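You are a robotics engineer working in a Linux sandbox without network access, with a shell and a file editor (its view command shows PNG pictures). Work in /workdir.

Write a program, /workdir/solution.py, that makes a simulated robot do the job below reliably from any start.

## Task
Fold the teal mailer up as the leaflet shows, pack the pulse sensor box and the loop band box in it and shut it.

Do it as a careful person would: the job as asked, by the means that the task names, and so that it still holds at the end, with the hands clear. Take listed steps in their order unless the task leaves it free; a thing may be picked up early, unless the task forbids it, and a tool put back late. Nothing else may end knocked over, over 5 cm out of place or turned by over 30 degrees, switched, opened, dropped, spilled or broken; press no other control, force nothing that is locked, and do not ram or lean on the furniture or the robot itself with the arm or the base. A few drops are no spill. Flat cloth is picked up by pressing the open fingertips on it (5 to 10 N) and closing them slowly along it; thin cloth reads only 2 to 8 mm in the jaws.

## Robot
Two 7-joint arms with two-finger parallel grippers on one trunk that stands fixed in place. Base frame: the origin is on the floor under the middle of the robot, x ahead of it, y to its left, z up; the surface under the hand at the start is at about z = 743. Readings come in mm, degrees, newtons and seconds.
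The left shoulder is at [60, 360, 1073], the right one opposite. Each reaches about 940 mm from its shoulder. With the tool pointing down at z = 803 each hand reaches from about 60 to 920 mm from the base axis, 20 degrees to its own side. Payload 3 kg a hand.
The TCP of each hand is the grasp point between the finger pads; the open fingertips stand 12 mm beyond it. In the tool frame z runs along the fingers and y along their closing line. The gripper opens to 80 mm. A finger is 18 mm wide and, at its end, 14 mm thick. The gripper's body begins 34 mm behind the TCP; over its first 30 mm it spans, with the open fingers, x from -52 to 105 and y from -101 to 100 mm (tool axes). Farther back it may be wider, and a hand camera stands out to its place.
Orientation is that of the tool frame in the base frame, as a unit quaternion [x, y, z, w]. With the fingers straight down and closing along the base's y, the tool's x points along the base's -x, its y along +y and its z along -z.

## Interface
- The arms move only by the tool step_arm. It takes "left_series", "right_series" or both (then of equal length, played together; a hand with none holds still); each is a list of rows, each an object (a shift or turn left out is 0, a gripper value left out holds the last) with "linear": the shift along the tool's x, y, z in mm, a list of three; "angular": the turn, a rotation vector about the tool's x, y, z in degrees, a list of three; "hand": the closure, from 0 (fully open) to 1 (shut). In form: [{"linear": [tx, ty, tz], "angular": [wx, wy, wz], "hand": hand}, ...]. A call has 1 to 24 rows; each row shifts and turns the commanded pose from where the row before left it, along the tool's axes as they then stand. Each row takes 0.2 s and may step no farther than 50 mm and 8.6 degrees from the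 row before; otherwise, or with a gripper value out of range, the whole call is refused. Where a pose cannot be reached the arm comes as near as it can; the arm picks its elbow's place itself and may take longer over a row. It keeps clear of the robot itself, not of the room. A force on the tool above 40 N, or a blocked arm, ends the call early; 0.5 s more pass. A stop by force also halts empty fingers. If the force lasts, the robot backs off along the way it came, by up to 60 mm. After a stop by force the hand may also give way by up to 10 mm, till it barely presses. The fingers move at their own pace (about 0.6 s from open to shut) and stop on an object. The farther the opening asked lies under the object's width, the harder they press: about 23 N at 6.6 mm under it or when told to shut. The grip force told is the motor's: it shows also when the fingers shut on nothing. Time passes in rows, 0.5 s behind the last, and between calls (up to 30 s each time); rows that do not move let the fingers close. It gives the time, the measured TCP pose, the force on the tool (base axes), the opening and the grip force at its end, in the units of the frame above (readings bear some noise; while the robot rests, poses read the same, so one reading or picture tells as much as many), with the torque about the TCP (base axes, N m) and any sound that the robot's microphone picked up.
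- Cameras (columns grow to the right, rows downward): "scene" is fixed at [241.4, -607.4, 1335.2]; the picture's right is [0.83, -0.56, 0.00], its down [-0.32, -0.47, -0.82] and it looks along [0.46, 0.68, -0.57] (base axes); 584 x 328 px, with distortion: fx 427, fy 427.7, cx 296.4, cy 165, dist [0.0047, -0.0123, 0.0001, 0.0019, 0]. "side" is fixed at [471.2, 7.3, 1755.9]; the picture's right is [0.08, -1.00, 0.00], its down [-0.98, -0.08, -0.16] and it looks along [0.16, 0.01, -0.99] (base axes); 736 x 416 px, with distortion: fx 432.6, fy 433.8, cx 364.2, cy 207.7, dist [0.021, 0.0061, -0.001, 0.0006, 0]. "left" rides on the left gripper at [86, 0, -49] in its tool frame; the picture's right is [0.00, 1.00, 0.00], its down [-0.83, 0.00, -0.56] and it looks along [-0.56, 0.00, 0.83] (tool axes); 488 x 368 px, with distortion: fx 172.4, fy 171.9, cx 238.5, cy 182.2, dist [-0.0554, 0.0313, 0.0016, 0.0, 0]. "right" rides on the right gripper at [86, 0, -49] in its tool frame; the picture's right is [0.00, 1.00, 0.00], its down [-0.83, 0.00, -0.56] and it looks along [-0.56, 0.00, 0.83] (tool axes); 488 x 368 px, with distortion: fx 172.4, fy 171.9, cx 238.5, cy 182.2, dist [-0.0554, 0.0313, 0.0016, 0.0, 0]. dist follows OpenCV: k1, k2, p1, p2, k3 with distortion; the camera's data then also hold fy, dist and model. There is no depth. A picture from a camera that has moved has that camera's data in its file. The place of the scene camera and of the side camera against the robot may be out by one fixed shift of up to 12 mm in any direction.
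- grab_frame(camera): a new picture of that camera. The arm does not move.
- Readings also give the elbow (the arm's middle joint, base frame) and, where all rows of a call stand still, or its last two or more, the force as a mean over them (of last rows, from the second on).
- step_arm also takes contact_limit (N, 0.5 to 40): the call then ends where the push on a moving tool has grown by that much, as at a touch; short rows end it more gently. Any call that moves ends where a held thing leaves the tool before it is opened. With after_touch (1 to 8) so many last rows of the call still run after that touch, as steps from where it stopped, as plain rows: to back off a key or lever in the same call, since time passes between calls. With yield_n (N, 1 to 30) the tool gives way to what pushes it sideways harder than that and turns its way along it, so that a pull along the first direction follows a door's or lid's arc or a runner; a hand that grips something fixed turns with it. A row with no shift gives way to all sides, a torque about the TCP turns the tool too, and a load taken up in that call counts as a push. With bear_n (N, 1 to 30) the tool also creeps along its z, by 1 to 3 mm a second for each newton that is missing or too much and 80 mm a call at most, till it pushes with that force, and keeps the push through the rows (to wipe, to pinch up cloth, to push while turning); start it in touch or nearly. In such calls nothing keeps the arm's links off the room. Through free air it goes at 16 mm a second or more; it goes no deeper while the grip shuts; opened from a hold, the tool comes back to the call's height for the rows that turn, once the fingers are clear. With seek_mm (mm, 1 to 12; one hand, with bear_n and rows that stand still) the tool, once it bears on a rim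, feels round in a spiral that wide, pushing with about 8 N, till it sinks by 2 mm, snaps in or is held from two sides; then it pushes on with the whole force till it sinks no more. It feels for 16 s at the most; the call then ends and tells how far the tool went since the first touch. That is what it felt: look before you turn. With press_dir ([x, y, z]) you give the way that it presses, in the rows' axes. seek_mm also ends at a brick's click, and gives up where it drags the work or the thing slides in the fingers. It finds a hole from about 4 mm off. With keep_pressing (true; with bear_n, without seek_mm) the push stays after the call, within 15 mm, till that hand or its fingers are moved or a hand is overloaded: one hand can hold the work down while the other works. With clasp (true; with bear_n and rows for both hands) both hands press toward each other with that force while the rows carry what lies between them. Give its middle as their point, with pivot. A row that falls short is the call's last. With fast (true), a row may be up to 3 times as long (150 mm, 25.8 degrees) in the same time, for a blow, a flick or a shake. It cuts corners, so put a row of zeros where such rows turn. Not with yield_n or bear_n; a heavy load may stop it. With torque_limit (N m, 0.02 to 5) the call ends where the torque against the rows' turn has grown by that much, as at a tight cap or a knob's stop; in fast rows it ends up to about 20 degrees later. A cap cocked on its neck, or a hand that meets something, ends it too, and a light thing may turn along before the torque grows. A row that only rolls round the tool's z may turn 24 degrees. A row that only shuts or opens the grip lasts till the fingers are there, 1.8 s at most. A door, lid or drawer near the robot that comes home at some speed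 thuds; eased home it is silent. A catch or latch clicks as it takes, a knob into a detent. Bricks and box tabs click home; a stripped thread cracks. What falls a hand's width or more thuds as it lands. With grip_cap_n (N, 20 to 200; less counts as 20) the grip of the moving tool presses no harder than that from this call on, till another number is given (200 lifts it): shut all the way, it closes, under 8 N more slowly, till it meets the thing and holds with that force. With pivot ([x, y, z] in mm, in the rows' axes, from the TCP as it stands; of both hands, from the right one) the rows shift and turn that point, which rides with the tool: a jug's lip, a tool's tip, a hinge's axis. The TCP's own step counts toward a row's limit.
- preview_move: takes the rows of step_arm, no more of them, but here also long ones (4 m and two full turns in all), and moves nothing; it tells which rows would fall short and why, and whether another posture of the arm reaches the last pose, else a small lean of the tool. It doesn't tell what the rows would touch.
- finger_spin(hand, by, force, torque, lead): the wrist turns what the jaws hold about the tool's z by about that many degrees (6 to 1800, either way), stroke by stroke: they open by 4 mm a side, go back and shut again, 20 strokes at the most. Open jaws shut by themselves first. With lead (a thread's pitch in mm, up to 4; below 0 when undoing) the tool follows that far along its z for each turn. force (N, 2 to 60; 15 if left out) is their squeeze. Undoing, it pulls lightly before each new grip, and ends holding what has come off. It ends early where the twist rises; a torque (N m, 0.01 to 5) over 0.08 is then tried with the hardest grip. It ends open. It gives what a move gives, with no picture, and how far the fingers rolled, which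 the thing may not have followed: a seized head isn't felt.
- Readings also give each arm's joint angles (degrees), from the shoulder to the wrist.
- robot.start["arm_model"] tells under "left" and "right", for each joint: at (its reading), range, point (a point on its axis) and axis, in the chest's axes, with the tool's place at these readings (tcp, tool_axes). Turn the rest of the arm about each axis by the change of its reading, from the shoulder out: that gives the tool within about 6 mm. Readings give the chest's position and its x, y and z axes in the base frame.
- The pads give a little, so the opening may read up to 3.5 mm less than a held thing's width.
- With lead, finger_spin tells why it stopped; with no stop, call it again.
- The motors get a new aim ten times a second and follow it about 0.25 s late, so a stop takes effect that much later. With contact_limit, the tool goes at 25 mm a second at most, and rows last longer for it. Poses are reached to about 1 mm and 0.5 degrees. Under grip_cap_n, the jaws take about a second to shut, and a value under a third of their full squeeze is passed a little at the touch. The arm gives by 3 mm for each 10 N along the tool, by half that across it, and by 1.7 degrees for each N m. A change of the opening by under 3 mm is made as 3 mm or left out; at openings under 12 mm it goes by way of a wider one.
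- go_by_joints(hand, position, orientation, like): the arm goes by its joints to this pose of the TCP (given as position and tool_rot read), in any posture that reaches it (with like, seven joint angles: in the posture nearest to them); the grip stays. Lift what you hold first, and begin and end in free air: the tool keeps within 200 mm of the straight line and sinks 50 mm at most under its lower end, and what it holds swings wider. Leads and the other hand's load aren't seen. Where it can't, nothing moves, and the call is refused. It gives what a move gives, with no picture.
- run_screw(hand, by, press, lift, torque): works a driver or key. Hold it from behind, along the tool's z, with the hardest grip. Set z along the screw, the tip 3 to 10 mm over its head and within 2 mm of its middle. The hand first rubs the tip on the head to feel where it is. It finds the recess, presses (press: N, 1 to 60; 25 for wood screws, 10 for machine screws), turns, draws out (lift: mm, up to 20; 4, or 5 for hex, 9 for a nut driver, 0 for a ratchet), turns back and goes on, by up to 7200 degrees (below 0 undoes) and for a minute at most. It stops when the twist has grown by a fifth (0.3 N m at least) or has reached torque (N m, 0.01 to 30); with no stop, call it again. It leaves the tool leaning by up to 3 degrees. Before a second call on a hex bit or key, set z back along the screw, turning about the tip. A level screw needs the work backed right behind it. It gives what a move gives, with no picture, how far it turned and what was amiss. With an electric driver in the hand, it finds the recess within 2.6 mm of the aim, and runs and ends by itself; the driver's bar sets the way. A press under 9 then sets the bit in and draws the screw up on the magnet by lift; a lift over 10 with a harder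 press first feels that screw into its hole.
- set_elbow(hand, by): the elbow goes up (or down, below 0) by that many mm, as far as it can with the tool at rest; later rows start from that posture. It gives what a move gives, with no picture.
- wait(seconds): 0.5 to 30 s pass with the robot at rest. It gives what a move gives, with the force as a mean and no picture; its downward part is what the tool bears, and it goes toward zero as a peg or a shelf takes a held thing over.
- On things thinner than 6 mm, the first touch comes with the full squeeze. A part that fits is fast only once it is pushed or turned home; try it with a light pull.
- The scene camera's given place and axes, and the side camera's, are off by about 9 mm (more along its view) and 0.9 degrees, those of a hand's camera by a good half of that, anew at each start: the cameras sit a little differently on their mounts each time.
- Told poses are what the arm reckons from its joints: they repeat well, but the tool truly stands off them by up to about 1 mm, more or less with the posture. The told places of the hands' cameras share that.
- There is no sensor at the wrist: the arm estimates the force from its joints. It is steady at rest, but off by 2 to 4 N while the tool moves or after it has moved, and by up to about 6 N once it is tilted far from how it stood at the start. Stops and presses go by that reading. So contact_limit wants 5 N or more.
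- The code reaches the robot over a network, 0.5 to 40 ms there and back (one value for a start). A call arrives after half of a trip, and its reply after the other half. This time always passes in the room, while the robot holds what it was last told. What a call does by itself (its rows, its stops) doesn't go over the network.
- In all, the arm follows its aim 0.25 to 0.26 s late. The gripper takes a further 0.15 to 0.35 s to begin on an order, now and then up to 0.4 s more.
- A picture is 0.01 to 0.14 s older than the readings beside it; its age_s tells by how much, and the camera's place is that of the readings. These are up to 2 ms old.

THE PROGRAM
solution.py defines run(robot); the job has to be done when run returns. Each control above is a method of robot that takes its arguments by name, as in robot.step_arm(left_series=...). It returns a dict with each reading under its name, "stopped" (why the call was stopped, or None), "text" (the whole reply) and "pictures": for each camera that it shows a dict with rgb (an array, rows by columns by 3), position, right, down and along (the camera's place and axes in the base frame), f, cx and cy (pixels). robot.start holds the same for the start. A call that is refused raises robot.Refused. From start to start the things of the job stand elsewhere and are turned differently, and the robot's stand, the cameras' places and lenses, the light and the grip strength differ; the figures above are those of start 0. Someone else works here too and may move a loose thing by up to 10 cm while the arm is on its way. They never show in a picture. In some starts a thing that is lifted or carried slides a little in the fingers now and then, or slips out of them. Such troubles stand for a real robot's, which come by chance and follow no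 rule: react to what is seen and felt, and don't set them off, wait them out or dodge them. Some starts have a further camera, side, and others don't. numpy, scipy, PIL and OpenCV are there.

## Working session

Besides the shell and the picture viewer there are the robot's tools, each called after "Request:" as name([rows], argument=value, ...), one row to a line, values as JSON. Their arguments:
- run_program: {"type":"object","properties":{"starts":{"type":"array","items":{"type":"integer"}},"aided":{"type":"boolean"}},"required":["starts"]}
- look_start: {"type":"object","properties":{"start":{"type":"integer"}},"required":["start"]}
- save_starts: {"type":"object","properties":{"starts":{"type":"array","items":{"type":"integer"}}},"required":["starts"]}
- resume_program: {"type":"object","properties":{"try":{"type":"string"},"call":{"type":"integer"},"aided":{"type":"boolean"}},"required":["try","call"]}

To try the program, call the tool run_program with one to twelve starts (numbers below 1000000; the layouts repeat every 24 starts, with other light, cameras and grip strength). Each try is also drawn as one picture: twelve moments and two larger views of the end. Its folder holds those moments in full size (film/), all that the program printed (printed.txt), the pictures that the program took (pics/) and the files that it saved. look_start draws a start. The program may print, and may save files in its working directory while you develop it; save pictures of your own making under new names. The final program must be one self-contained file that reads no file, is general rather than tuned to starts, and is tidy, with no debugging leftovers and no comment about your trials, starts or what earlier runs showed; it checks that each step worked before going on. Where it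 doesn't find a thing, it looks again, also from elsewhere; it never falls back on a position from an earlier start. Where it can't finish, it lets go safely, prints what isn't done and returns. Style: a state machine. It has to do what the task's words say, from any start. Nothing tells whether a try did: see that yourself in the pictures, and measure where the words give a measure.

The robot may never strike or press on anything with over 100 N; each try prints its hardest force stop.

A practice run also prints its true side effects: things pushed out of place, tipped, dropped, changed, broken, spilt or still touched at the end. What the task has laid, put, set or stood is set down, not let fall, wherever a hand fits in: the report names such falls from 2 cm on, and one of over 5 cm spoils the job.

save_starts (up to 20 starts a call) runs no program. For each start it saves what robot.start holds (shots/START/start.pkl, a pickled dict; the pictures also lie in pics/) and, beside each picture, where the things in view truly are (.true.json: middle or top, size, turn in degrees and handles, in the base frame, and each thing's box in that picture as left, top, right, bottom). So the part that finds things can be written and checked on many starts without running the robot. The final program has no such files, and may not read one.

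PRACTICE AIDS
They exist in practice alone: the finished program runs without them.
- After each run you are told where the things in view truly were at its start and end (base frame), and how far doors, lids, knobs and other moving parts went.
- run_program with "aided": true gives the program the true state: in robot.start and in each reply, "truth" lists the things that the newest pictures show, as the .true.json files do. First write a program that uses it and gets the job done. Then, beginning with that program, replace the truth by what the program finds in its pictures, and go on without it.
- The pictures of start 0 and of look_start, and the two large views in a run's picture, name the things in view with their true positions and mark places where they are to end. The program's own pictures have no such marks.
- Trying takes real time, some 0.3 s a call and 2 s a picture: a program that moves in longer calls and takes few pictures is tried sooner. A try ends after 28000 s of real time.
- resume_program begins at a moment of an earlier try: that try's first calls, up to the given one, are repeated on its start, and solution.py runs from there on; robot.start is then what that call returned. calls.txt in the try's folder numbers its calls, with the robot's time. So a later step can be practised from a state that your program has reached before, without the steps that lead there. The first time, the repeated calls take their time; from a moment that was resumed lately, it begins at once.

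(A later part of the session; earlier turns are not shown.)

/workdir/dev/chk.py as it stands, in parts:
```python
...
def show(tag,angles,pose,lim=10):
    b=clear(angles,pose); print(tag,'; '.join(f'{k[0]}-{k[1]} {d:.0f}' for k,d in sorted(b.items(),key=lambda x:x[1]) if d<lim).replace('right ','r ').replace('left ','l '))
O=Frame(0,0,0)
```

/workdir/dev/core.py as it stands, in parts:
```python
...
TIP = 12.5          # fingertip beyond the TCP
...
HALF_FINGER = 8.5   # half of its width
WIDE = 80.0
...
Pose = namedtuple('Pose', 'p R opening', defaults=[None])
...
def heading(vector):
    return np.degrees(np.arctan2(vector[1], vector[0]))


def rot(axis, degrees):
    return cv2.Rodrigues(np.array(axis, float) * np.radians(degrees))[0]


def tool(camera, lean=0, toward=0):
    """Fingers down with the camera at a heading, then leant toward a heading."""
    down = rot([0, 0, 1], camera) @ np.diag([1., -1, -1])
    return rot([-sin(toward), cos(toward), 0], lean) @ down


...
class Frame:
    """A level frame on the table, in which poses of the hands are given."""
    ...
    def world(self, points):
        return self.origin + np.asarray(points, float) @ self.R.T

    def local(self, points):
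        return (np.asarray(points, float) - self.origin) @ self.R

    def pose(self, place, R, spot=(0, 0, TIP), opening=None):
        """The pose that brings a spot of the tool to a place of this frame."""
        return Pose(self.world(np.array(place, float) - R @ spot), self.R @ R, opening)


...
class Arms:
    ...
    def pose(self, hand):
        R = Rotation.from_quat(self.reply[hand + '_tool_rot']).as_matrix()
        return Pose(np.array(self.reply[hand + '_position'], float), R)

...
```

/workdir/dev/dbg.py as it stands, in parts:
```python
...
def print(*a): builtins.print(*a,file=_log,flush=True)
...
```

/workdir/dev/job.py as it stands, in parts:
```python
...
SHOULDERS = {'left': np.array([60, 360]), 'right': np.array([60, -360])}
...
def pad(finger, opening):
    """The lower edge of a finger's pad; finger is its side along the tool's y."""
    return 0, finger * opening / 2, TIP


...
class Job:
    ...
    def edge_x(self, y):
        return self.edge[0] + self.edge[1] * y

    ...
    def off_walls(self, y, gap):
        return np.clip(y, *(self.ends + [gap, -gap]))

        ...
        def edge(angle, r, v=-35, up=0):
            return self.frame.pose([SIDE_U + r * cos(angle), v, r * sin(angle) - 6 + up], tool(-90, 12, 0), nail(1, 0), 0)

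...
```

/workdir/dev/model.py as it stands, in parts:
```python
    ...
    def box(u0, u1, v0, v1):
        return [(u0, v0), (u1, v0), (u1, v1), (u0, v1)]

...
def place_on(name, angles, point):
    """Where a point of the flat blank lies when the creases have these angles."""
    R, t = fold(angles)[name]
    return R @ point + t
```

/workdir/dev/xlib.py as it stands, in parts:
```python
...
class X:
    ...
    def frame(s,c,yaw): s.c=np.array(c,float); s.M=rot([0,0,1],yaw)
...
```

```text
truly, at the start (base frame, mm): teal mailer middle [595.0, 47.0, 750.0], turned -69.0 degrees; pulse sensor box middle [749.0, 393.0, 758.0], turned -70.0 degrees; teal mailer inside top [599.0, 48.0, 752.0], turned -69.0 degrees; loop band box middle [685.0, -249.0, 757.0], turned -127.0 degrees; teal mailer left inner wall middle [524.0, 230.0, 750.0], turned to 0.0 degrees (shut 90.0, open 0.0); teal mailer left wall top middle [536.0, 199.0, 750.0], turned to 0.0 degrees (shut 90.0, open 0.0); teal mailer left outer wall middle [548.0, 167.0, 750.0], turned to -0.0 degrees (shut 90.0, open 0.0); teal mailer left back ear middle [631.0, 190.0, 750.0], turned to 0.0 degrees (shut 90.0, open 0.0); teal mailer left front ear middle [472.0, 127.0, 750.0], turned to -0.0 degrees (shut 90.0, open 0.0); teal mailer right inner wall middle [666.0, -136.0, 750.0], turned to 0.0 degrees (shut 90.0, open 0.0); teal mailer left lid wing middle [717.0, 212.0, 750.0], turned to 0.0 degrees (shut 90.0, open 0.0); teal mailer right wall top middle [654.0, -105.0, 750.0], turned to 0.0 degrees (shut 90.0, open 0.0); teal mailer right outer wall middle [642.0, -73.0, 750.0], turned to -0.0 degrees (shut 90.0, open 0.0); teal mailer right front ear middle [559.0, -96.0, 750.0], turned to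 -0.0 degrees (shut 90.0, open 0.0); teal mailer back wall middle [676.0, 78.0, 750.0], turned to -0.0 degrees (shut 90.0, open 0.0); teal mailer right back ear middle [718.0, -34.0, 750.0], turned to 0.0 degrees (shut 90.0, open 0.0)
truly, at the end (base frame, mm): teal mailer middle [542.0, -68.0, 750.0], turned -85.0 degrees; pulse sensor box middle [546.0, -32.0, 761.0], turned 5.0 degrees; teal mailer inside top [546.0, -67.0, 752.0], turned -85.0 degrees; loop band box middle [550.0, -103.0, 760.0], turned -176.0 degrees; teal mailer left wall top middle [535.0, 27.0, 812.0], turned to 88.2 degrees (shut 90.0, open 0.0); teal mailer left front ear middle [503.0, 25.0, 780.0], turned to 89.5 degrees (shut 90.0, open 0.0); teal mailer right wall top middle [550.0, -162.0, 812.0], turned to 89.2 degrees (shut 90.0, open 0.0); teal mailer right front ear middle [518.0, -165.0, 780.0], turned to 89.5 degrees (shut 90.0, open 0.0); teal mailer left outer wall middle [534.0, 31.0, 781.0], turned to 89.5 degrees (shut 90.0, open 0.0); teal mailer left inner wall middle [535.0, 24.0, 782.0], turned to 91.1 degrees (shut 90.0, open 0.0); teal mailer right outer wall middle [550.0, -166.0, 781.0], turned to 89.5 degrees (shut 90.0, open 0.0); teal mailer left lid wing middle [537.0, 14.0, 787.0], turned to 102.4 degrees (shut 90.0, open 0.0); teal mailer right inner wall middle [550.0, -159.0, 782.0], turned to 90.1 degrees (shut 90.0, open 0.0); teal mailer right lid wing middle [550.0, -149.0, 787.0], turned to 103.3 degrees (shut 90.0, open 0.0); teal mailer left back ear middle [565.0, 30.0, 779.0], turned to 89.5 degrees (shut 90.0, open 0.0); teal mailer right back ear middle [581.0, -160.0, 779.0], turned to 89.5 degrees (shut 90.0, open 0.0)
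truly, parts that move: teal mailer left inner wall turns from 90 (shut) to 0 (open) degrees: 0 at the start, 0 to 105.8 on the way, 91.1 at the end; teal mailer left wall top turns from 90 (shut) to 0 (open) degrees: 0 at the start, -0.2 to 94 on the way, 88.2 at the end; teal mailer left outer wall turns from 90 (shut) to 0 (open) degrees: -0 at the start, -2.1 to 90.4 on the way, 89.5 at the end; teal mailer left back ear turns from 90 (shut) to 0 (open) degrees: 0 at the start, -48.4 to 144.6 on the way, 89.5 at the end; teal mailer left front ear turns from 90 (shut) to 0 (open) degrees: -0 at the start, -51.4 to 144.2 on the way, 89.5 at the end; teal mailer right inner wall turns from 90 (shut) to 0 (open) degrees: 0 at the start, 0 to 104.9 on the way, 90.1 at the end; teal mailer left lid wing turns from 90 (shut) to 0 (open) degrees: 0 at the start, 0 to 170.9 on the way, 102.4 at the end; teal mailer right wall top turns from 90 (shut) to 0 (open) degrees: 0 at the start, -0.1 to 90.4 on the way, 89.2 at the end

start 139: the program ran to its end; ended at 881 s after 386 calls; force stops 0; side effects: none; picture: runs/076_start139/film.png
truly, at the start (base frame, mm): teal mailer middle [642.0, 18.0, 743.0], turned -168.0 degrees; pulse sensor box middle [686.0, 291.0, 750.0], turned 79.0 degrees; teal mailer inside top [642.0, 14.0, 744.0], turned -168.0 degrees; loop band box middle [543.0, -333.0, 750.0], turned -40.0 degrees; teal mailer right lid wing middle [572.0, -175.0, 743.0], turned to 0.0 degrees (shut 90.0, open 0.0); teal mailer tuck flap middle [696.0, -231.0, 743.0], turned to -0.0 degrees (shut 90.0, open 0.0); teal mailer front wall middle [623.0, 102.0, 743.0], turned to 0.0 degrees (shut 90.0, open 0.0); teal mailer right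 front ear middle [506.0, 75.0, 743.0], turned to -0.0 degrees (shut 90.0, open 0.0); teal mailer lid middle [679.0, -151.0, 743.0], turned to -0.0 degrees (shut 90.0, open 0.0); teal mailer right back ear middle [543.0, -92.0, 743.0], turned to 0.0 degrees (shut 90.0, open 0.0); teal mailer left front ear middle [740.0, 127.0, 743.0], turned to -0.0 degrees (shut 90.0, open 0.0); teal mailer back wall middle [660.0, -68.0, 743.0], turned to -0.0 degrees (shut 90.0, open 0.0); teal mailer right outer wall middle [516.0, -10.0, 743.0], turned to -0.0 degrees (shut 90.0, open 0.0); teal mailer right wall top middle [482.0, -18.0, 743.0], turned to -0.0 degrees (shut 90.0, open 0.0); teal mailer left outer wall middle [767.0, 45.0, 743.0], turned to -0.0 degrees (shut 90.0, open 0.0); teal mailer right inner wall middle [450.0, -25.0, 743.0], turned to -0.0 degrees (shut 90.0, open 0.0)
truly, at the end (base frame, mm): teal mailer middle [555.0, -74.0, 743.0], turned -95.0 degrees; pulse sensor box middle [562.0, -39.0, 753.0], turned -6.0 degrees; teal mailer inside top [559.0, -74.0, 744.0], turned -95.0 degrees; loop band box middle [555.0, -110.0, 753.0], turned -6.0 degrees; teal mailer right wall top middle [546.0, -168.0, 804.0], turned to 87.5 degrees (shut 90.0, open 0.0); teal mailer right front ear middle [514.0, -165.0, 772.0], turned to 89.5 degrees (shut 90.0, open 0.0); teal mailer left wall top middle [564.0, 21.0, 804.0], turned to 88.7 degrees (shut 90.0, open 0.0); teal mailer left front ear middle [532.0, 24.0, 772.0], turned to 89.5 degrees (shut 90.0, open 0.0); teal mailer right outer wall middle [546.0, -172.0, 774.0], turned to 89.6 degrees (shut 90.0, open 0.0); teal mailer right inner wall middle [546.0, -165.0, 774.0], turned to 91.8 degrees (shut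 90.0, open 0.0); teal mailer right lid wing middle [548.0, -155.0, 780.0], turned to 103.3 degrees (shut 90.0, open 0.0); teal mailer left outer wall middle [564.0, 25.0, 774.0], turned to 89.5 degrees (shut 90.0, open 0.0); teal mailer left inner wall middle [563.0, 18.0, 774.0], turned to 90.7 degrees (shut 90.0, open 0.0); teal mailer left lid wing middle [563.0, 9.0, 779.0], turned to 101.4 degrees (shut 90.0, open 0.0); teal mailer right back ear middle [577.0, -171.0, 771.0], turned to 89.5 degrees (shut 90.0, open 0.0); teal mailer left back ear middle [594.0, 18.0, 771.0], turned to 89.5 degrees (shut 90.0, open 0.0)
truly, parts that move: teal mailer right lid wing turns from 90 (shut) to 0 (open) degrees: 0 at the start, 0 to 172 on the way, 103.3 at the end; teal mailer tuck flap turns from 90 (shut) to 0 (open) degrees: -0 at the start, -0 to 107.7 on the way, 88.3 at the end; teal mailer front wall turns from 90 (shut) to 0 (open) degrees: 0 at the start, -4.7 to 152.7 on the way, 89.3 at the end; teal mailer right front ear turns from 90 (shut) to 0 (open) degrees: -0 at the start, -46.2 to 143.1 on the way, 89.5 at the end; teal mailer lid turns from 90 (shut) to 0 (open) degrees: -0 at the start, -3.3 to 91.3 on the way, 91.3 at the end; teal mailer right back ear turns from 90 (shut) to 0 (open) degrees: 0 at the start, -46.8 to 140.7 on the way, 89.5 at the end; teal mailer left front ear turns from 90 (shut) to 0 (open) degrees: -0 at the start, -46.2 to 146.2 on the way, 89.5 at the end; teal mailer back wall turns from 90 (shut) to 0 (open) degrees: -0 at the start, -1.5 to 152.6 on the way, 91.1 at the end

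start 140: the program ran to its end; ended at 926 s after 397 calls; force stops 0; side effects: none; picture: runs/076_start140/film.png
truly, at the start (base frame, mm): teal mailer middle [670.0, -267.0, 750.0], turned 49.0 degrees; pulse sensor box middle [869.0, 203.0, 758.0], turned -118.0 degrees; teal mailer inside top [667.0, -264.0, 752.0], turned 49.0 degrees; loop band box middle [705.0, -504.0, 757.0], turned 58.0 degrees; teal mailer right lid wing middle [612.0, -70.0, 750.0], turned to 0.0 degrees (shut 90.0, open 0.0); teal mailer right back ear middle [685.0, -120.0, 750.0], turned to 0.0 degrees (shut 90.0, open 0.0); teal mailer tuck flap middle [479.0, -98.0, 750.0], turned to -0.0 degrees (shut 90.0, open 0.0); teal mailer lid middle [540.0, -152.0, 750.0], turned to -0.0 degrees (shut 90.0, open 0.0); teal mailer right inner wall middle [800.0, -120.0, 750.0], turned to 0.0 degrees (shut 90.0, open 0.0); teal mailer right wall top middle [777.0, -145.0, 750.0], turned to 0.0 degrees (shut 90.0, open 0.0); teal mailer back wall middle [604.0, -209.0, 750.0], turned to -0.0 degrees (shut 90.0, open 0.0); teal mailer right outer wall middle [755.0, -170.0, 750.0], turned to -0.0 degrees (shut 90.0, open 0.0); teal mailer left lid wing middle [467.0, -234.0, 750.0], turned to 0.0 degrees (shut 90.0, open 0.0)
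truly, at the end (base frame, mm): teal mailer middle [580.0, -75.0, 750.0], turned -94.0 degrees; pulse sensor box middle [586.0, -40.0, 761.0], turned 176.0 degrees; teal mailer inside top [584.0, -75.0, 752.0], turned -94.0 degrees; loop band box middle [584.0, -109.0, 760.0], turned -4.0 degrees; teal mailer right wall top middle [574.0, -170.0, 811.0], turned to 89.2 degrees (shut 90.0, open 0.0); teal mailer right front ear middle [542.0, -168.0, 780.0], turned to 89.5 degrees (shut 90.0, open 0.0); teal mailer left wall top middle [587.0, 20.0, 811.0], turned to 88.1 degrees (shut 90.0, open 0.0); teal mailer left front ear middle [555.0, 22.0, 780.0], turned to 89.5 degrees (shut 90.0, open 0.0); teal mailer right outer wall middle [574.0, -173.0, 781.0], turned to 89.5 degrees (shut 90.0, open 0.0); teal mailer right inner wall middle [574.0, -166.0, 781.0], turned to 90.1 degrees (shut 90.0, open 0.0); teal mailer left outer wall middle [587.0, 24.0, 781.0], turned to 89.5 degrees (shut 90.0, open 0.0); teal mailer right lid wing middle [576.0, -157.0, 787.0], turned to 101.7 degrees (shut 90.0, open 0.0); teal mailer left inner wall middle [586.0, 16.0, 782.0], turned to 91.3 degrees (shut 90.0, open 0.0); teal mailer left lid wing middle [587.0, 7.0, 787.0], turned to 101.7 degrees (shut 90.0, open 0.0); teal mailer right back ear middle [605.0, -172.0, 779.0], turned to 89.5 degrees (shut 90.0, open 0.0); teal mailer left back ear middle [618.0, 18.0, 779.0], turned to 89.5 degrees (shut 90.0, open 0.0)
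truly, parts that move: teal mailer right lid wing turns from 90 (shut) to 0 (open) degrees: 0 at the start, 0 to 170.3 on the way, 101.7 at the end; teal mailer right back ear turns from 90 (shut) to 0 (open) degrees: 0 at the start, -49 to 144.3 on the way, 89.5 at the end; teal mailer tuck flap turns from 90 (shut) to 0 (open) degrees: -0 at the start, -0 to 109 on the way, 88.1 at the end; teal mailer lid turns from 90 (shut) to 0 (open) degrees: -0 at the start, -4 to 91.5 on the way, 91.5 at the end; teal mailer right inner wall turns from 90 (shut) to 0 (open) degrees: 0 at the start, 0 to 109.6 on the way, 90.1 at the end; teal mailer right wall top turns from 90 (shut) to 0 (open) degrees: 0 at the start, -0.1 to 90.5 on the way, 89.2 at the end; teal mailer back wall turns from 90 (shut) to 0 (open) degrees: -0 at the start, -1.3 to 153.2 on the way, 90.9 at the end; teal mailer right outer wall turns from 90 (shut) to 0 (open) degrees: -0 at the start, -2.9 to 90.4 on the way, 89.5 at the end

start 141: the program ran to its end; ended at 206 s after 124 calls; force stops 0; side effects: none; picture: runs/076_start141/film.png
truly, at the start (base frame, mm): teal mailer middle [649.0, 62.0, 741.0], turned -28.0 degrees; pulse sensor box middle [794.0, 453.0, 748.0], turned 66.0 degrees; teal mailer inside top [651.0, 65.0, 742.0], turned -28.0 degrees; loop band box middle [638.0, -261.0, 748.0], turned -108.0 degrees; teal mailer left lid wing middle [634.0, 266.0, 741.0], turned to 0.0 degrees (shut 90.0, open 0.0); teal mailer left back ear middle [583.0, 194.0, 741.0], turned to 0.0 degrees (shut 90.0, open 0.0); teal mailer left inner wall middle [476.0, 154.0, 741.0], turned to -0.0 degrees (shut 90.0, open 0.0); teal mailer front wall middle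 [608.0, -15.0, 741.0], turned to 0.0 degrees (shut 90.0, open 0.0); teal mailer left wall top middle [505.0, 138.0, 741.0], turned to -0.0 degrees (shut 90.0, open 0.0); teal mailer right front ear middle [714.0, -70.0, 741.0], turned to -0.0 degrees (shut 90.0, open 0.0); teal mailer left outer wall middle [535.0, 122.0, 741.0], turned to -0.0 degrees (shut 90.0, open 0.0); teal mailer left front ear middle [503.0, 42.0, 741.0], turned to -0.0 degrees (shut 90.0, open 0.0); teal mailer lid middle [730.0, 214.0, 741.0], turned to -0.0 degrees (shut 90.0, open 0.0); teal mailer back wall middle [690.0, 139.0, 741.0], turned to -0.0 degrees (shut 90.0, open 0.0); teal mailer tuck flap middle [769.0, 286.0, 741.0], turned to -0.0 degrees (shut 90.0, open 0.0); teal mailer right outer wall middle [763.0, 1.0, 741.0], turned to -0.0 degrees (shut 90.0, open 0.0)
truly, at the end (base frame, mm): teal mailer middle [594.0, -16.0, 741.0], turned -85.0 degrees; pulse sensor box middle [794.0, 453.0, 748.0], turned 66.0 degrees; teal mailer inside top [598.0, -15.0, 742.0], turned -85.0 degrees; loop band box middle [632.0, -386.0, 748.0], turned -109.0 degrees; teal mailer front wall middle [508.0, -23.0, 741.0], turned to 0.0 degrees (shut 90.0, open 0.0); teal mailer right lid wing middle [776.0, -110.0, 741.0], turned to 0.0 degrees (shut 90.0, open 0.0); teal mailer left front ear middle [499.0, 97.0, 741.0], turned to 0.0 degrees (shut 90.0, open 0.0); teal mailer tuck flap middle [847.0, 6.0, 741.0], turned to 0.0 degrees (shut 90.0, open 0.0); teal mailer lid middle [766.0, -1.0, 741.0], turned to 0.0 degrees (shut 90.0, open 0.0); teal mailer right back ear middle [690.0, -128.0, 741.0], turned to 0.0 degrees (shut 90.0, open 0.0); teal mailer left outer wall middle [583.0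, 113.0, 741.0], turned to 0.0 degrees (shut 90.0, open 0.0); teal mailer right front ear middle [519.0, -142.0, 741.0], turned to 0.0 degrees (shut 90.0, open 0.0); teal mailer left wall top middle [581.0, 147.0, 741.0], turned to -0.0 degrees (shut 90.0, open 0.0); teal mailer back wall middle [681.0, -8.0, 741.0], turned to -0.0 degrees (shut 90.0, open 0.0); teal mailer left inner wall middle [578.0, 180.0, 741.0], turned to 0.0 degrees (shut 90.0, open 0.0); teal mailer right outer wall middle [605.0, -144.0, 741.0], turned to 0.0 degrees (shut 90.0, open 0.0)
truly, parts that move: teal mailer left lid wing turns from 90 (shut) to 0 (open) degrees: 0 at the start, 0 to 0 on the way, 0 at the end; teal mailer left back ear turns from 90 (shut) to 0 (open) degrees: 0 at the start, 0 to 0.1 on the way, 0.1 at the end; teal mailer left inner wall turns from 90 (shut) to 0 (open) degrees: -0 at the start, -0 to 0.1 on the way, 0 at the end; teal mailer front wall turns from 90 (shut) to 0 (open) degrees: 0 at the start, 0 to 0 on the way, 0 at the end; teal mailer left wall top turns from 90 (shut) to 0 (open) degrees: -0 at the start, -0 to -0 on the way, -0 at the end; teal mailer right front ear turns from 90 (shut) to 0 (open) degrees: -0 at the start, -0 to -0 on the way, 0 at the end; teal mailer left outer wall turns from 90 (shut) to 0 (open) degrees: -0 at the start, -0 to -0 on the way, 0 at the end; teal mailer left front ear turns from 90 (shut) to 0 (open) degrees: -0 at the start, -0 to -0 on the way, 0 at the end
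```

```bash
cd /workdir && dev/sumlog
```

```text
# 076_start130 clear_spacex3 arrangex3 | agree>=0.65 err [0.4 0.5] max [1.2 1.7 0.6]
   The mailer is folded, packed and shut.
# 076_start131 clear_spacex3 arrangex3 | agree>=0.71 err [-0.4  0.1] max [1.8 1.8 0.5]
   The mailer is folded, packed and shut.
# 076_start132 clear_spacex3 arrangex4 | agree>=0.66 err [0.1 0.2] max [0.7 1.6 0.7]
   The mailer is folded, packed and shut.
# 076_start133 clear_spacex2 arrangex3 | agree>=0.75 err [1. 0.] max [1.3 1.1 0.5]
     ! 64 stopped in row 7 (left hand): the force on the tool passed its limit at 40 N (the readings are from after the stop); the commanded pose is now the measured one
   The mailer is folded, packed and shut.
# 076_start134 clear_spacex4 arrangex3 | agree>=0.64 err [0.4 0.1] max [1.1 1.6 0.8]
     ! 40 stopped in row 1 (right hand): the force on the tool passed its limit at 40 N (the readings are from after the stop); the commanded pose is now the measured one
   40 =TROUBLE | 
     in clear_space:self.shift_box(hand, name, spot) > shift_box:self.arms.feel_down(hand, 15) [-12.  11.  -1. 142.   7.  16. -19.] [ 7. 47. -7. 99. 11. 22. -7.]
   Trouble with making room: a move ended early: stopped in row 1 (right hand): the force on the tool passed its limit at 40 N (the readings are from after the stop); the co
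   The mailer is folded, packed and shut.
# 076_start135 clear_spacex2 arrangex4 | agree>=0.66 err [-1.2  0.5] max [1.8 1.3 0.5]
   The mailer is folded, packed and shut.
# 076_start136 clear_spacex3 arrangex3 | agree>=0.66 err [-0.2 -0.1] max [1.1 1.6 0.6]
   The mailer is folded, packed and shut.
# 076_start137 clear_spacex3 arrangex4 | agree>=0.61 err [0.3 0.8] max [1.1 1.5 0.6]
   The mailer is folded, packed and shut.
# 076_start138 clear_spacex3 arrangex4 | agree>=0.62 err [0.2 0.6] max [0.9 1.3 0.7]
   The mailer is folded, packed and shut.
# 076_start139 clear_spacex3 arrangex5 | agree>=0.66 err [ 0.8 -0.8] max [1.6 2.  0.6]
   The mailer is folded, packed and shut.
# 076_start140 clear_spacex2 arrangex6 packx4 | agree>=0.64 err [-0.5  0.4] max [1.4 1.5 0.6]
   The mailer is folded, packed and shut.
# 076_start141 clear_spacex2 arrangex4 raise_backx6 | agree>=0.79 err [-0.2  0.2] max [0.4 0.8 0.4]
     ! 67 right hand out of reach, approached as far as the arm can: row 16 (row 16: the arm is stretched; short by 8.0 mm and 1.0 degrees)
   67 =TROUBLE | 
     in raise_back:self.fly({'left': [seesaw(60), seesaw(8)], 'right': [scoop(3 [ 44.  32.  -3. 126.   5.  22.  42.] [17. 80. -0. 26. 22. 64. 22.]
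   Trouble with raising the back wall: a move ended early: out of reach
     ! 77 right hand out of reach, approached as far as the arm can: row 16 (row 16: the arm is stretched; short by 9.0 mm and 0.0 degrees)
   77 =TROUBLE | 
     in raise_back:self.fly({'left': [seesaw(60), seesaw(8)], 'right': [scoop(3 [ 48.  32.  -7. 126.  10.  22.  38.] [16. 81.  2. 24. 19. 64. 23.]
   Trouble with raising the back wall: a move ended early: out of reach
     ! 87 right hand out of reach, approached as far as the arm can: row 15 (row 15: the arm is stretched; short by 5.0 mm and 0.0 degrees)
```

```bash
cd /workdir; sed -n '3,12p' runs/076_start134/log.txt | cut -c1-150; echo; sed -n '/== pack/,/== fold_wings/p' runs/076_start140/log.txt | cut -c1-110; grep -c rocked runs/076*/log.txt | tr '\n' ' '; echo; cat > dev/reach.py <<'E'
import sys; sys.path.insert(0,'/workdir')
R=lambda f:open('/workdir/dev/'+f).read()
exec(R('core.py')+R('model.py')+R('eyes.py')+R('job.py'))
def stretch(pose):
    d=(pose.p-210*pose.R[:,2]-[60,-360,1073])@pose.R
    return np.hypot(d[2],np.hypot(*d[:2])-88)
def scoop(frame,swing,angle=12,sw=32,v=248):
    place = place_on('back wall', {'back wall': angle}, (81, v, 0))
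    p,R,_=frame.pose(place, tool(swing - 90, 55, swing), (HALF_FINGER, -WIDE / 2, TIP - 20), WIDE)
    s=R@rot([1,0,0],sw); return Pose(p+(R-s)@pad(1,WIDE),s)
if __name__=='__main__':
  for f in ((594,-16,739,-85),(615,-70,738,-93),(625,-10,730,-82),(540,-70,740,-90)):
    F=Frame(*f); d=np.linalg.norm(F.world(place_on('back wall', {'back wall': 12}, (81, 248, 0)))[:2]-[60,-360]); s0=np.interp(d,(760,855),(0,-24))
    print(f,round(d),round(s0),round(stretch(scoop(F,s0))),'|',[round(stretch(scoop(F,s))) for s in (0,-15,-30,-45,-60)],'flat',[round(stretch(scoop(F,s,sw=0))) for s in (0,-15,-30,-45)])
E
python3 dev/reach.py; cat dev/chk.py
```

```text
15 == clear_space t=21 | 
26 on box llag 0.3,0.1,3.1 | 
27 slid | 
30 == clear_space t=40 | 
  ! 40 stopped in row 1 (right hand): the force on the tool passed its limit at 40 N (the readings are from after the stop); the commanded pose is now
40 =TROUBLE | 
  in clear_space:self.shift_box(hand, name, spot) > shift_box:self.arms.feel_down(hand, 15) [-12.  11.  -1. 142.   7.  16. -19.] [ 7. 47. -7. 99. 11. 
Trouble with making room: a move ended early: stopped in row 1 (right hand): the force on the tool passed its limit at 40 N (the readings are from aft
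43 == clear_space t=55 rlag -0.0,-0.3,-1.3 | 
53 on box rlag -0.2,0.1,2.1 | 

284 == pack t=667 | F89 B89 lf90 lb90 lo90 lt88 li91 rf90 rb90 ro90 rt88 ri91
295 on box llag -0.1,-0.2,2.9 | 
  ~ 297 pulse sensor box [683. 224. 758.] -> [614. 231. 758.] hand 25 last seen 297
297 slid | 
300 == pack t=690 | F89 B89 lf90 lb90 lo90 lt88 li91 rf90 rb90 ro90 rt88 ri91
305 see 0.68 at [578.5 -74.8 747.9] -93.9 err -0.2 0.4 y0.1  :
316 carry [-7. -1. 10.] 0 llag 0.8,-1.1,-0.9 lgrip 48.4/21N | 
317 carry [-6. -1. 10.] 0 lgrip 48.4/21N | 
318 carry [-6.  0. 10.] 1 lgrip 48.4/21N | 
319 down lgrip 48.4/21N | 
321 == pack t=717 llag -0.8,-1.2,-0.5 | F89 B89 lf90 lb90 lo90 lt88 li91 rf90? rb90? ro89 rt88 ri91
326 see 0.73 at [578.8 -74.8 747.9] -93.9 err -0.2 0.8 y0.1  :
337 carry [-8.  0.  8.] 0 rlag 0.2,-0.2,-1.1 rgrip 46.5/22N | 
338 carry [-8. -1.  9.] 0 rgrip 46.5/21N | 
339 carry [-8.  0.  8.] 0 rgrip 46.5/21N | 
340 down rgrip 46.5/21N | 
342 == pack t=747 | F89 B89 lf90? lb90? lo90 lt88 li91 rf90 rb90 ro90 rt88 ri91
347 see 0.74 at [578.5 -74.8 747.9] -93.9 err -0.2 0.5 y0.1  :
347 == fold_wings t=754 | F89 B89 lf90 lb90 lo90 lt88 li91 rf90 rb90 ro90 rt88 ri91
runs/076_start130/log.txt:0 runs/076_start131/log.txt:0 runs/076_start132/log.txt:0 runs/076_start133/log.txt:0 runs/076_start134/log.txt:0 runs/076_start135/log.txt:0 runs/076_start136/log.txt:0 runs/076_start137/log.txt:0 runs/076_start138/log.txt:0 runs/076_start139/log.txt:0 runs/076_start140/log.txt:0 runs/076_start141/log.txt:0 
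(594, -16, 739, -85) 834 -19 726 | [743, 729, 717, 708, 701] flat [744, 714, 692, 680]
(615, -70, 738, -93) 818 -15 712 | [726, 712, 700, 691, 685] flat [725, 695, 675, 664]
(625, -10, 730, -82) 873 -24 763 | [785, 770, 758, 748, 741] flat [789, 758, 734, 720]
(540, -70, 740, -90) 754 0 662 | [662, 648, 636, 627, 620] flat [663, 634, 613, 602]
for f in ('core','model','eyes','job'): exec(open(f'/workdir/dev/{f}.py').read())
np.set_printoptions(suppress=True,linewidth=200,precision=1)
PTS={}
for n,p in PANELS.items():
    o=p.outline; g=np.mgrid[o[:,0].min():o[:,0].max():5,o[:,1].min():o[:,1].max():5].reshape(2,-1).T
    g=[q for q in g if cv2.pointPolygonTest(o.astype('f4'),tuple(map(float,q)),0)>0]
    e=[np.linspace(a,b,int(np.linalg.norm(a-b)/2)+2) for a,b in zip(o,np.roll(o,1,0))]
    g=np.vstack(e+g); PTS[n]=np.c_[g,np.full(len(g),1.5)]
def bx(q,lo,hi):
    d=np.maximum(np.array(lo)-q,q-np.array(hi)); return np.linalg.norm(np.maximum(d,0),axis=1)+np.minimum(d.max(1),0)
def sdf(q,o):
    y=abs(q[:,1])-o/2; th=np.interp(q[:,2],[-25,-5,12],[24,14.5,13.5]); f=np.c_[q[:,0],np.where(y>th/2,y-th+13.5,np.minimum(y,6.7)),q[:,2]]
    r=np.c_[np.hypot(q[:,0],q[:,1]),0*y,q[:,2]]
    return dict(finger=bx(f,(-8.7,0,-34),(8.7,13.5,12.3)),body=np.minimum(bx(q,(-18,-97,-105),(18,97,-34)),bx(q,(-21,-102,-105),(21,102,-41))),
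      block=bx(q,(-52,-17,-79),(0,17,-44)),cam=np.minimum(bx(q,(76,-14,-84),(107,14,-50)),bx(q,(20,-8,-98),(80,8,-68))),link=bx(r,(-43,-99,-297),(44,99,-105)))
def clear(angles,pose,o=None):
    pl=fold(angles); best={}
    for n in PANELS:
        R,t=pl[n]; q=(PTS[n]@R.T+t-pose.p)@pose.R
        for k,d in sdf(q,pose.opening if o is None else o).items(): best[k,n]=d.min()
    c=np.array([(95,14,-50),(95,-14,-50),(107,0,-71),*[(a,b,z) for a in(-21,21) for b in(-100,100) for z in(-38,-105)],(-52,0,-44)])
    best['body','table']=(c@pose.R.T+pose.p)[:,2].min()
    return best
def show(tag,angles,pose,lim=10):
    b=clear(angles,pose); print(tag,'; '.join(f'{k[0]}-{k[1]} {d:.0f}' for k,d in sorted(b.items(),key=lambda x:x[1]) if d<lim).replace('right ','r ').replace('left ','l '))
O=Frame(0,0,0)
```

```bash
cd /workdir && cat > /tmp/c.py <<'E'
exec(open('/workdir/dev/chk.py').read())
def scoop(swing,angle=12,sw=32,out=0):
    place = place_on('back wall', {'back wall': angle}, (81+out, 248, 0))
    p,R,_=O.pose(place, tool(swing - 90, 55, swing), (HALF_FINGER, -WIDE / 2, TIP - 20), WIDE)
    s=R@rot([1,0,0],sw); return Pose(p+(R-s)@pad(1,WIDE),s,80)
for swing in (0,-24,-42):
    for a in (12,22,35,50):
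        show(f's{swing} a{a}',{'back wall':a},scoop(swing,a,0),8)
    for sw in (32,16):
        P=scoop(swing,12,sw); show(f's{swing} sw{sw} lower tip {P.p+P.R@pad(-1,80)} upper {P.p+P.R@pad(1,80)}',{'back wall':24},P,8)
    for out in (40,20): show(f's{swing} out{out}',{'back wall':29},scoop(swing,22,0,out),8)
E
python3 /tmp/c.py; for d in runs/076* runs/069*; do grep -h "tilted" $d/log.txt | head -1 | cut -c1-100; done
```

```text
s0 a12 finger-tuck flap 1
s0 a22 finger-tuck flap 1
s0 a35 finger-tuck flap 1
s0 a50 finger-tuck flap 1
s0 sw32 lower tip [ 92.4 252.6  62.7] upper [ 18.7 252.6  93.9] finger-tuck flap 2
s0 sw16 lower tip [ 80.9 252.6  43.6] upper [ 18.7 252.6  93.9] finger-tuck flap 2
s0 out40 
s0 out20 
s-24 a12 finger-tuck flap 1; body-r lid wing 5
s-24 a22 finger-tuck flap 1; body-r lid wing 3
s-24 a35 body-r lid wing -1; finger-tuck flap 1
s-24 a50 body-r lid wing 0; finger-tuck flap 1
s-24 sw32 lower tip [ 94.8 247.3  62.7] upper [ 27.6 277.2  93.9] finger-tuck flap 7
s-24 sw16 lower tip [ 84.4 251.9  43.6] upper [ 27.6 277.2  93.9] finger-tuck flap 7
s-24 out40 
s-24 out20 
s-42 a12 body-r lid wing -16; finger-tuck flap 1
s-42 a22 body-r lid wing -12; finger-tuck flap 1
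s-42 a35 body-r lid wing -6; finger-tuck flap 1
s-42 a50 body-r lid wing 0; finger-tuck flap 1; finger-lid 7
s-42 sw32 lower tip [ 95.1 242.8  62.7] upper [ 40.4 292.1  93.9] 
s-42 sw16 lower tip [ 86.6 250.5  43.6] upper [ 40.4 292.1  93.9] body-r lid wing -10
s-42 out40 
s-42 out20 body-r lid wing 0
71 tilted llag 1.6,0.3,4.0 | moved -0,-3,26 y0 t14 | F-3
74 tilted | moved 1,-4,24 y-0 t15 | F-4
87 tilted llag -0.0,0.6,1.5 | moved 0,-4,23 y0 t14 | F-3
58 tilted llag 0.2,0.0,2.3 | moved -1,-2,19 y-0 t12 | F-3
87 tilted llag 0.7,0.5,2.5 | moved 0,-4,29 y0 t16 | F-6 B-2
70 tilted llag -0.4,-0.2,1.4 | moved 2,-4,25 y-0 t15 | F-4
76 tilted | moved 0,-3,22 y0 t14 | F-3
86 tilted llag 0.2,-0.1,1.4 | moved -1,-5,25 y0 t15 | F-4
86 tilted llag 0.8,1.5,2.6 | moved 1,-4,25 y-0 t14 | F-4
99 tilted llag 0.9,0.7,2.1 | moved 0,-3,26 y-0 t15 | F-4
91 tilted llag 0.3,0.5,1.4 | moved 0,-4,24 y-0 t15 | F-4
54 tilted llag 0.7,0.5,2.9 | moved -0,-5,28 y0 t16 | F-6 B-2
88 tilted llag 0.2,-0.4,1.4 | moved 1,-4,28 y0 t15 | F-5 B-2
76 tilted llag -0.1,0.2,1.7 | moved -0,-3,26 y0 t15 | F-5
68 tilted llag 0.8,0.9,1.3 | moved -0,-4,26 y-0 t15 | F-5 B-2
63 tilted llag 0.0,0.3,1.6 | moved -1,-3,24 y-0 t15 | F-4
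68 tilted llag 0.4,0.4,2.5 | moved 0,-4,25 y-0 t15 | F-4
53 tilted llag 0.3,0.6,2.2 | moved -1,-4,24 y0 t14 | F-4
65 tilted llag -0.0,-0.2,3.3 | moved 0,-5,26 y-0 t15 | F-4
64 tilted llag 0.5,0.3,1.4 | moved -0,-5,25 y0 t15 | F-4
65 tilted llag 0.2,0.6,1.4 | moved 0,-4,22 y1 t14 | F-3
87 tilted llag 1.1,-0.3,2.0 | moved 0,-5,26 y-0 t15 | F-4
65 tilted llag 0.7,0.6,2.7 rlag 0.1,-0.0,0.7 | moved -1,-4,23 y1 t14 | F-3
```

```bash
cd /workdir && dev/rep job.py <<'E'
        """The place for the work, with room for the wrists at both sides."""
        return self.edge_frame(85, self.off_walls(y, 540))
=====
        """The place for the work, with room for the wrists at both sides. On a far table it lies
        nearer to the edge and turned to the right, so that the right hand reaches the tuck flap."""
        y = self.off_walls(y, 540)
        far = np.interp(reach_to('right', self.edge_frame(85, y).world(LIFT_SPOT)), (795, 845), (0, 1))
        frame = self.edge_frame(85 - 20 * far, y)
        return Frame(*frame.origin, frame.yaw - 8 * far)
#####
HEEL = (
=====
LIFT_SPOT = np.array([81, 248, 0.])  # where the far end of the flat blank is lifted
HEEL = (
#####
def pad(finger, opening):
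=====
def reach_to(hand, place):
    return np.linalg.norm(place[:2] - SHOULDERS[hand])


def pad(finger, opening):
#####
        back = SHOULDERS[hand] - place[:2]
        lean = np.interp(np.linalg.norm(back), (780, 880), (12, 25))
        return {hand: self.room.pose([*place[:2], w], tool(180, lean, heading(back)), opening=opening)}
=====
        R = tool(180, np.interp(reach_to(hand, place), (780, 880), (12, 25)), heading(SHOULDERS[hand] - place[:2]))
        return {hand: self.room.pose([*place[:2], w], R, opening=opening)}
#####
        place = place_on('back wall', {'back wall': angle}, (81 + out, 248, 0))
        swing = np.interp(np.linalg.norm(self.frame.world(place)[:2] - SHOULDERS['right']), (760, 855), (0, -24))
=====
        place = place_on('back wall', {'back wall': angle}, LIFT_SPOT + (out, 0, 0))
        swing = np.interp(reach_to('right', self.frame.world(place)), (760, 830), (0, -24))
#####
            return self.frame.pose([-35, -108, w], tool(-90), HEEL, 0)
=====
            v = -min(108, self.depth_of(self.frame.world([-35, 0, 0])) + 24)
            return self.frame.pose([-35, v, w], tool(-90), HEEL, 0)
#####
    def edge_frame(self, depth, y):
=====
    def depth_of(self, place):
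        """How far a place lies behind the table's edge."""
        return place[0] - self.edge_x(place[1])

    def edge_frame(self, depth, y):
#####
            inside = min(p[0] - self.edge_x(p[1]) for p in now.world(spots))
=====
            inside = min(map(self.depth_of, now.world(spots)))
#####
        if self.frame.origin[0] - self.edge_x(self.frame.origin[1]) > 20:
=====
        if self.depth_of(self.frame.origin) > 20:
#####
        if (np.linalg.norm(box.frame.origin[:2] - SHOULDERS[hand]) > 770
                or abs(self.frame.local(box.frame.origin)[0]) < 240):
=====
        if reach_to(hand, box.frame.origin) > 770 or abs(self.frame.local(box.frame.origin)[0]) < 240:
E
dev/mk
```

```text
(no output)
```

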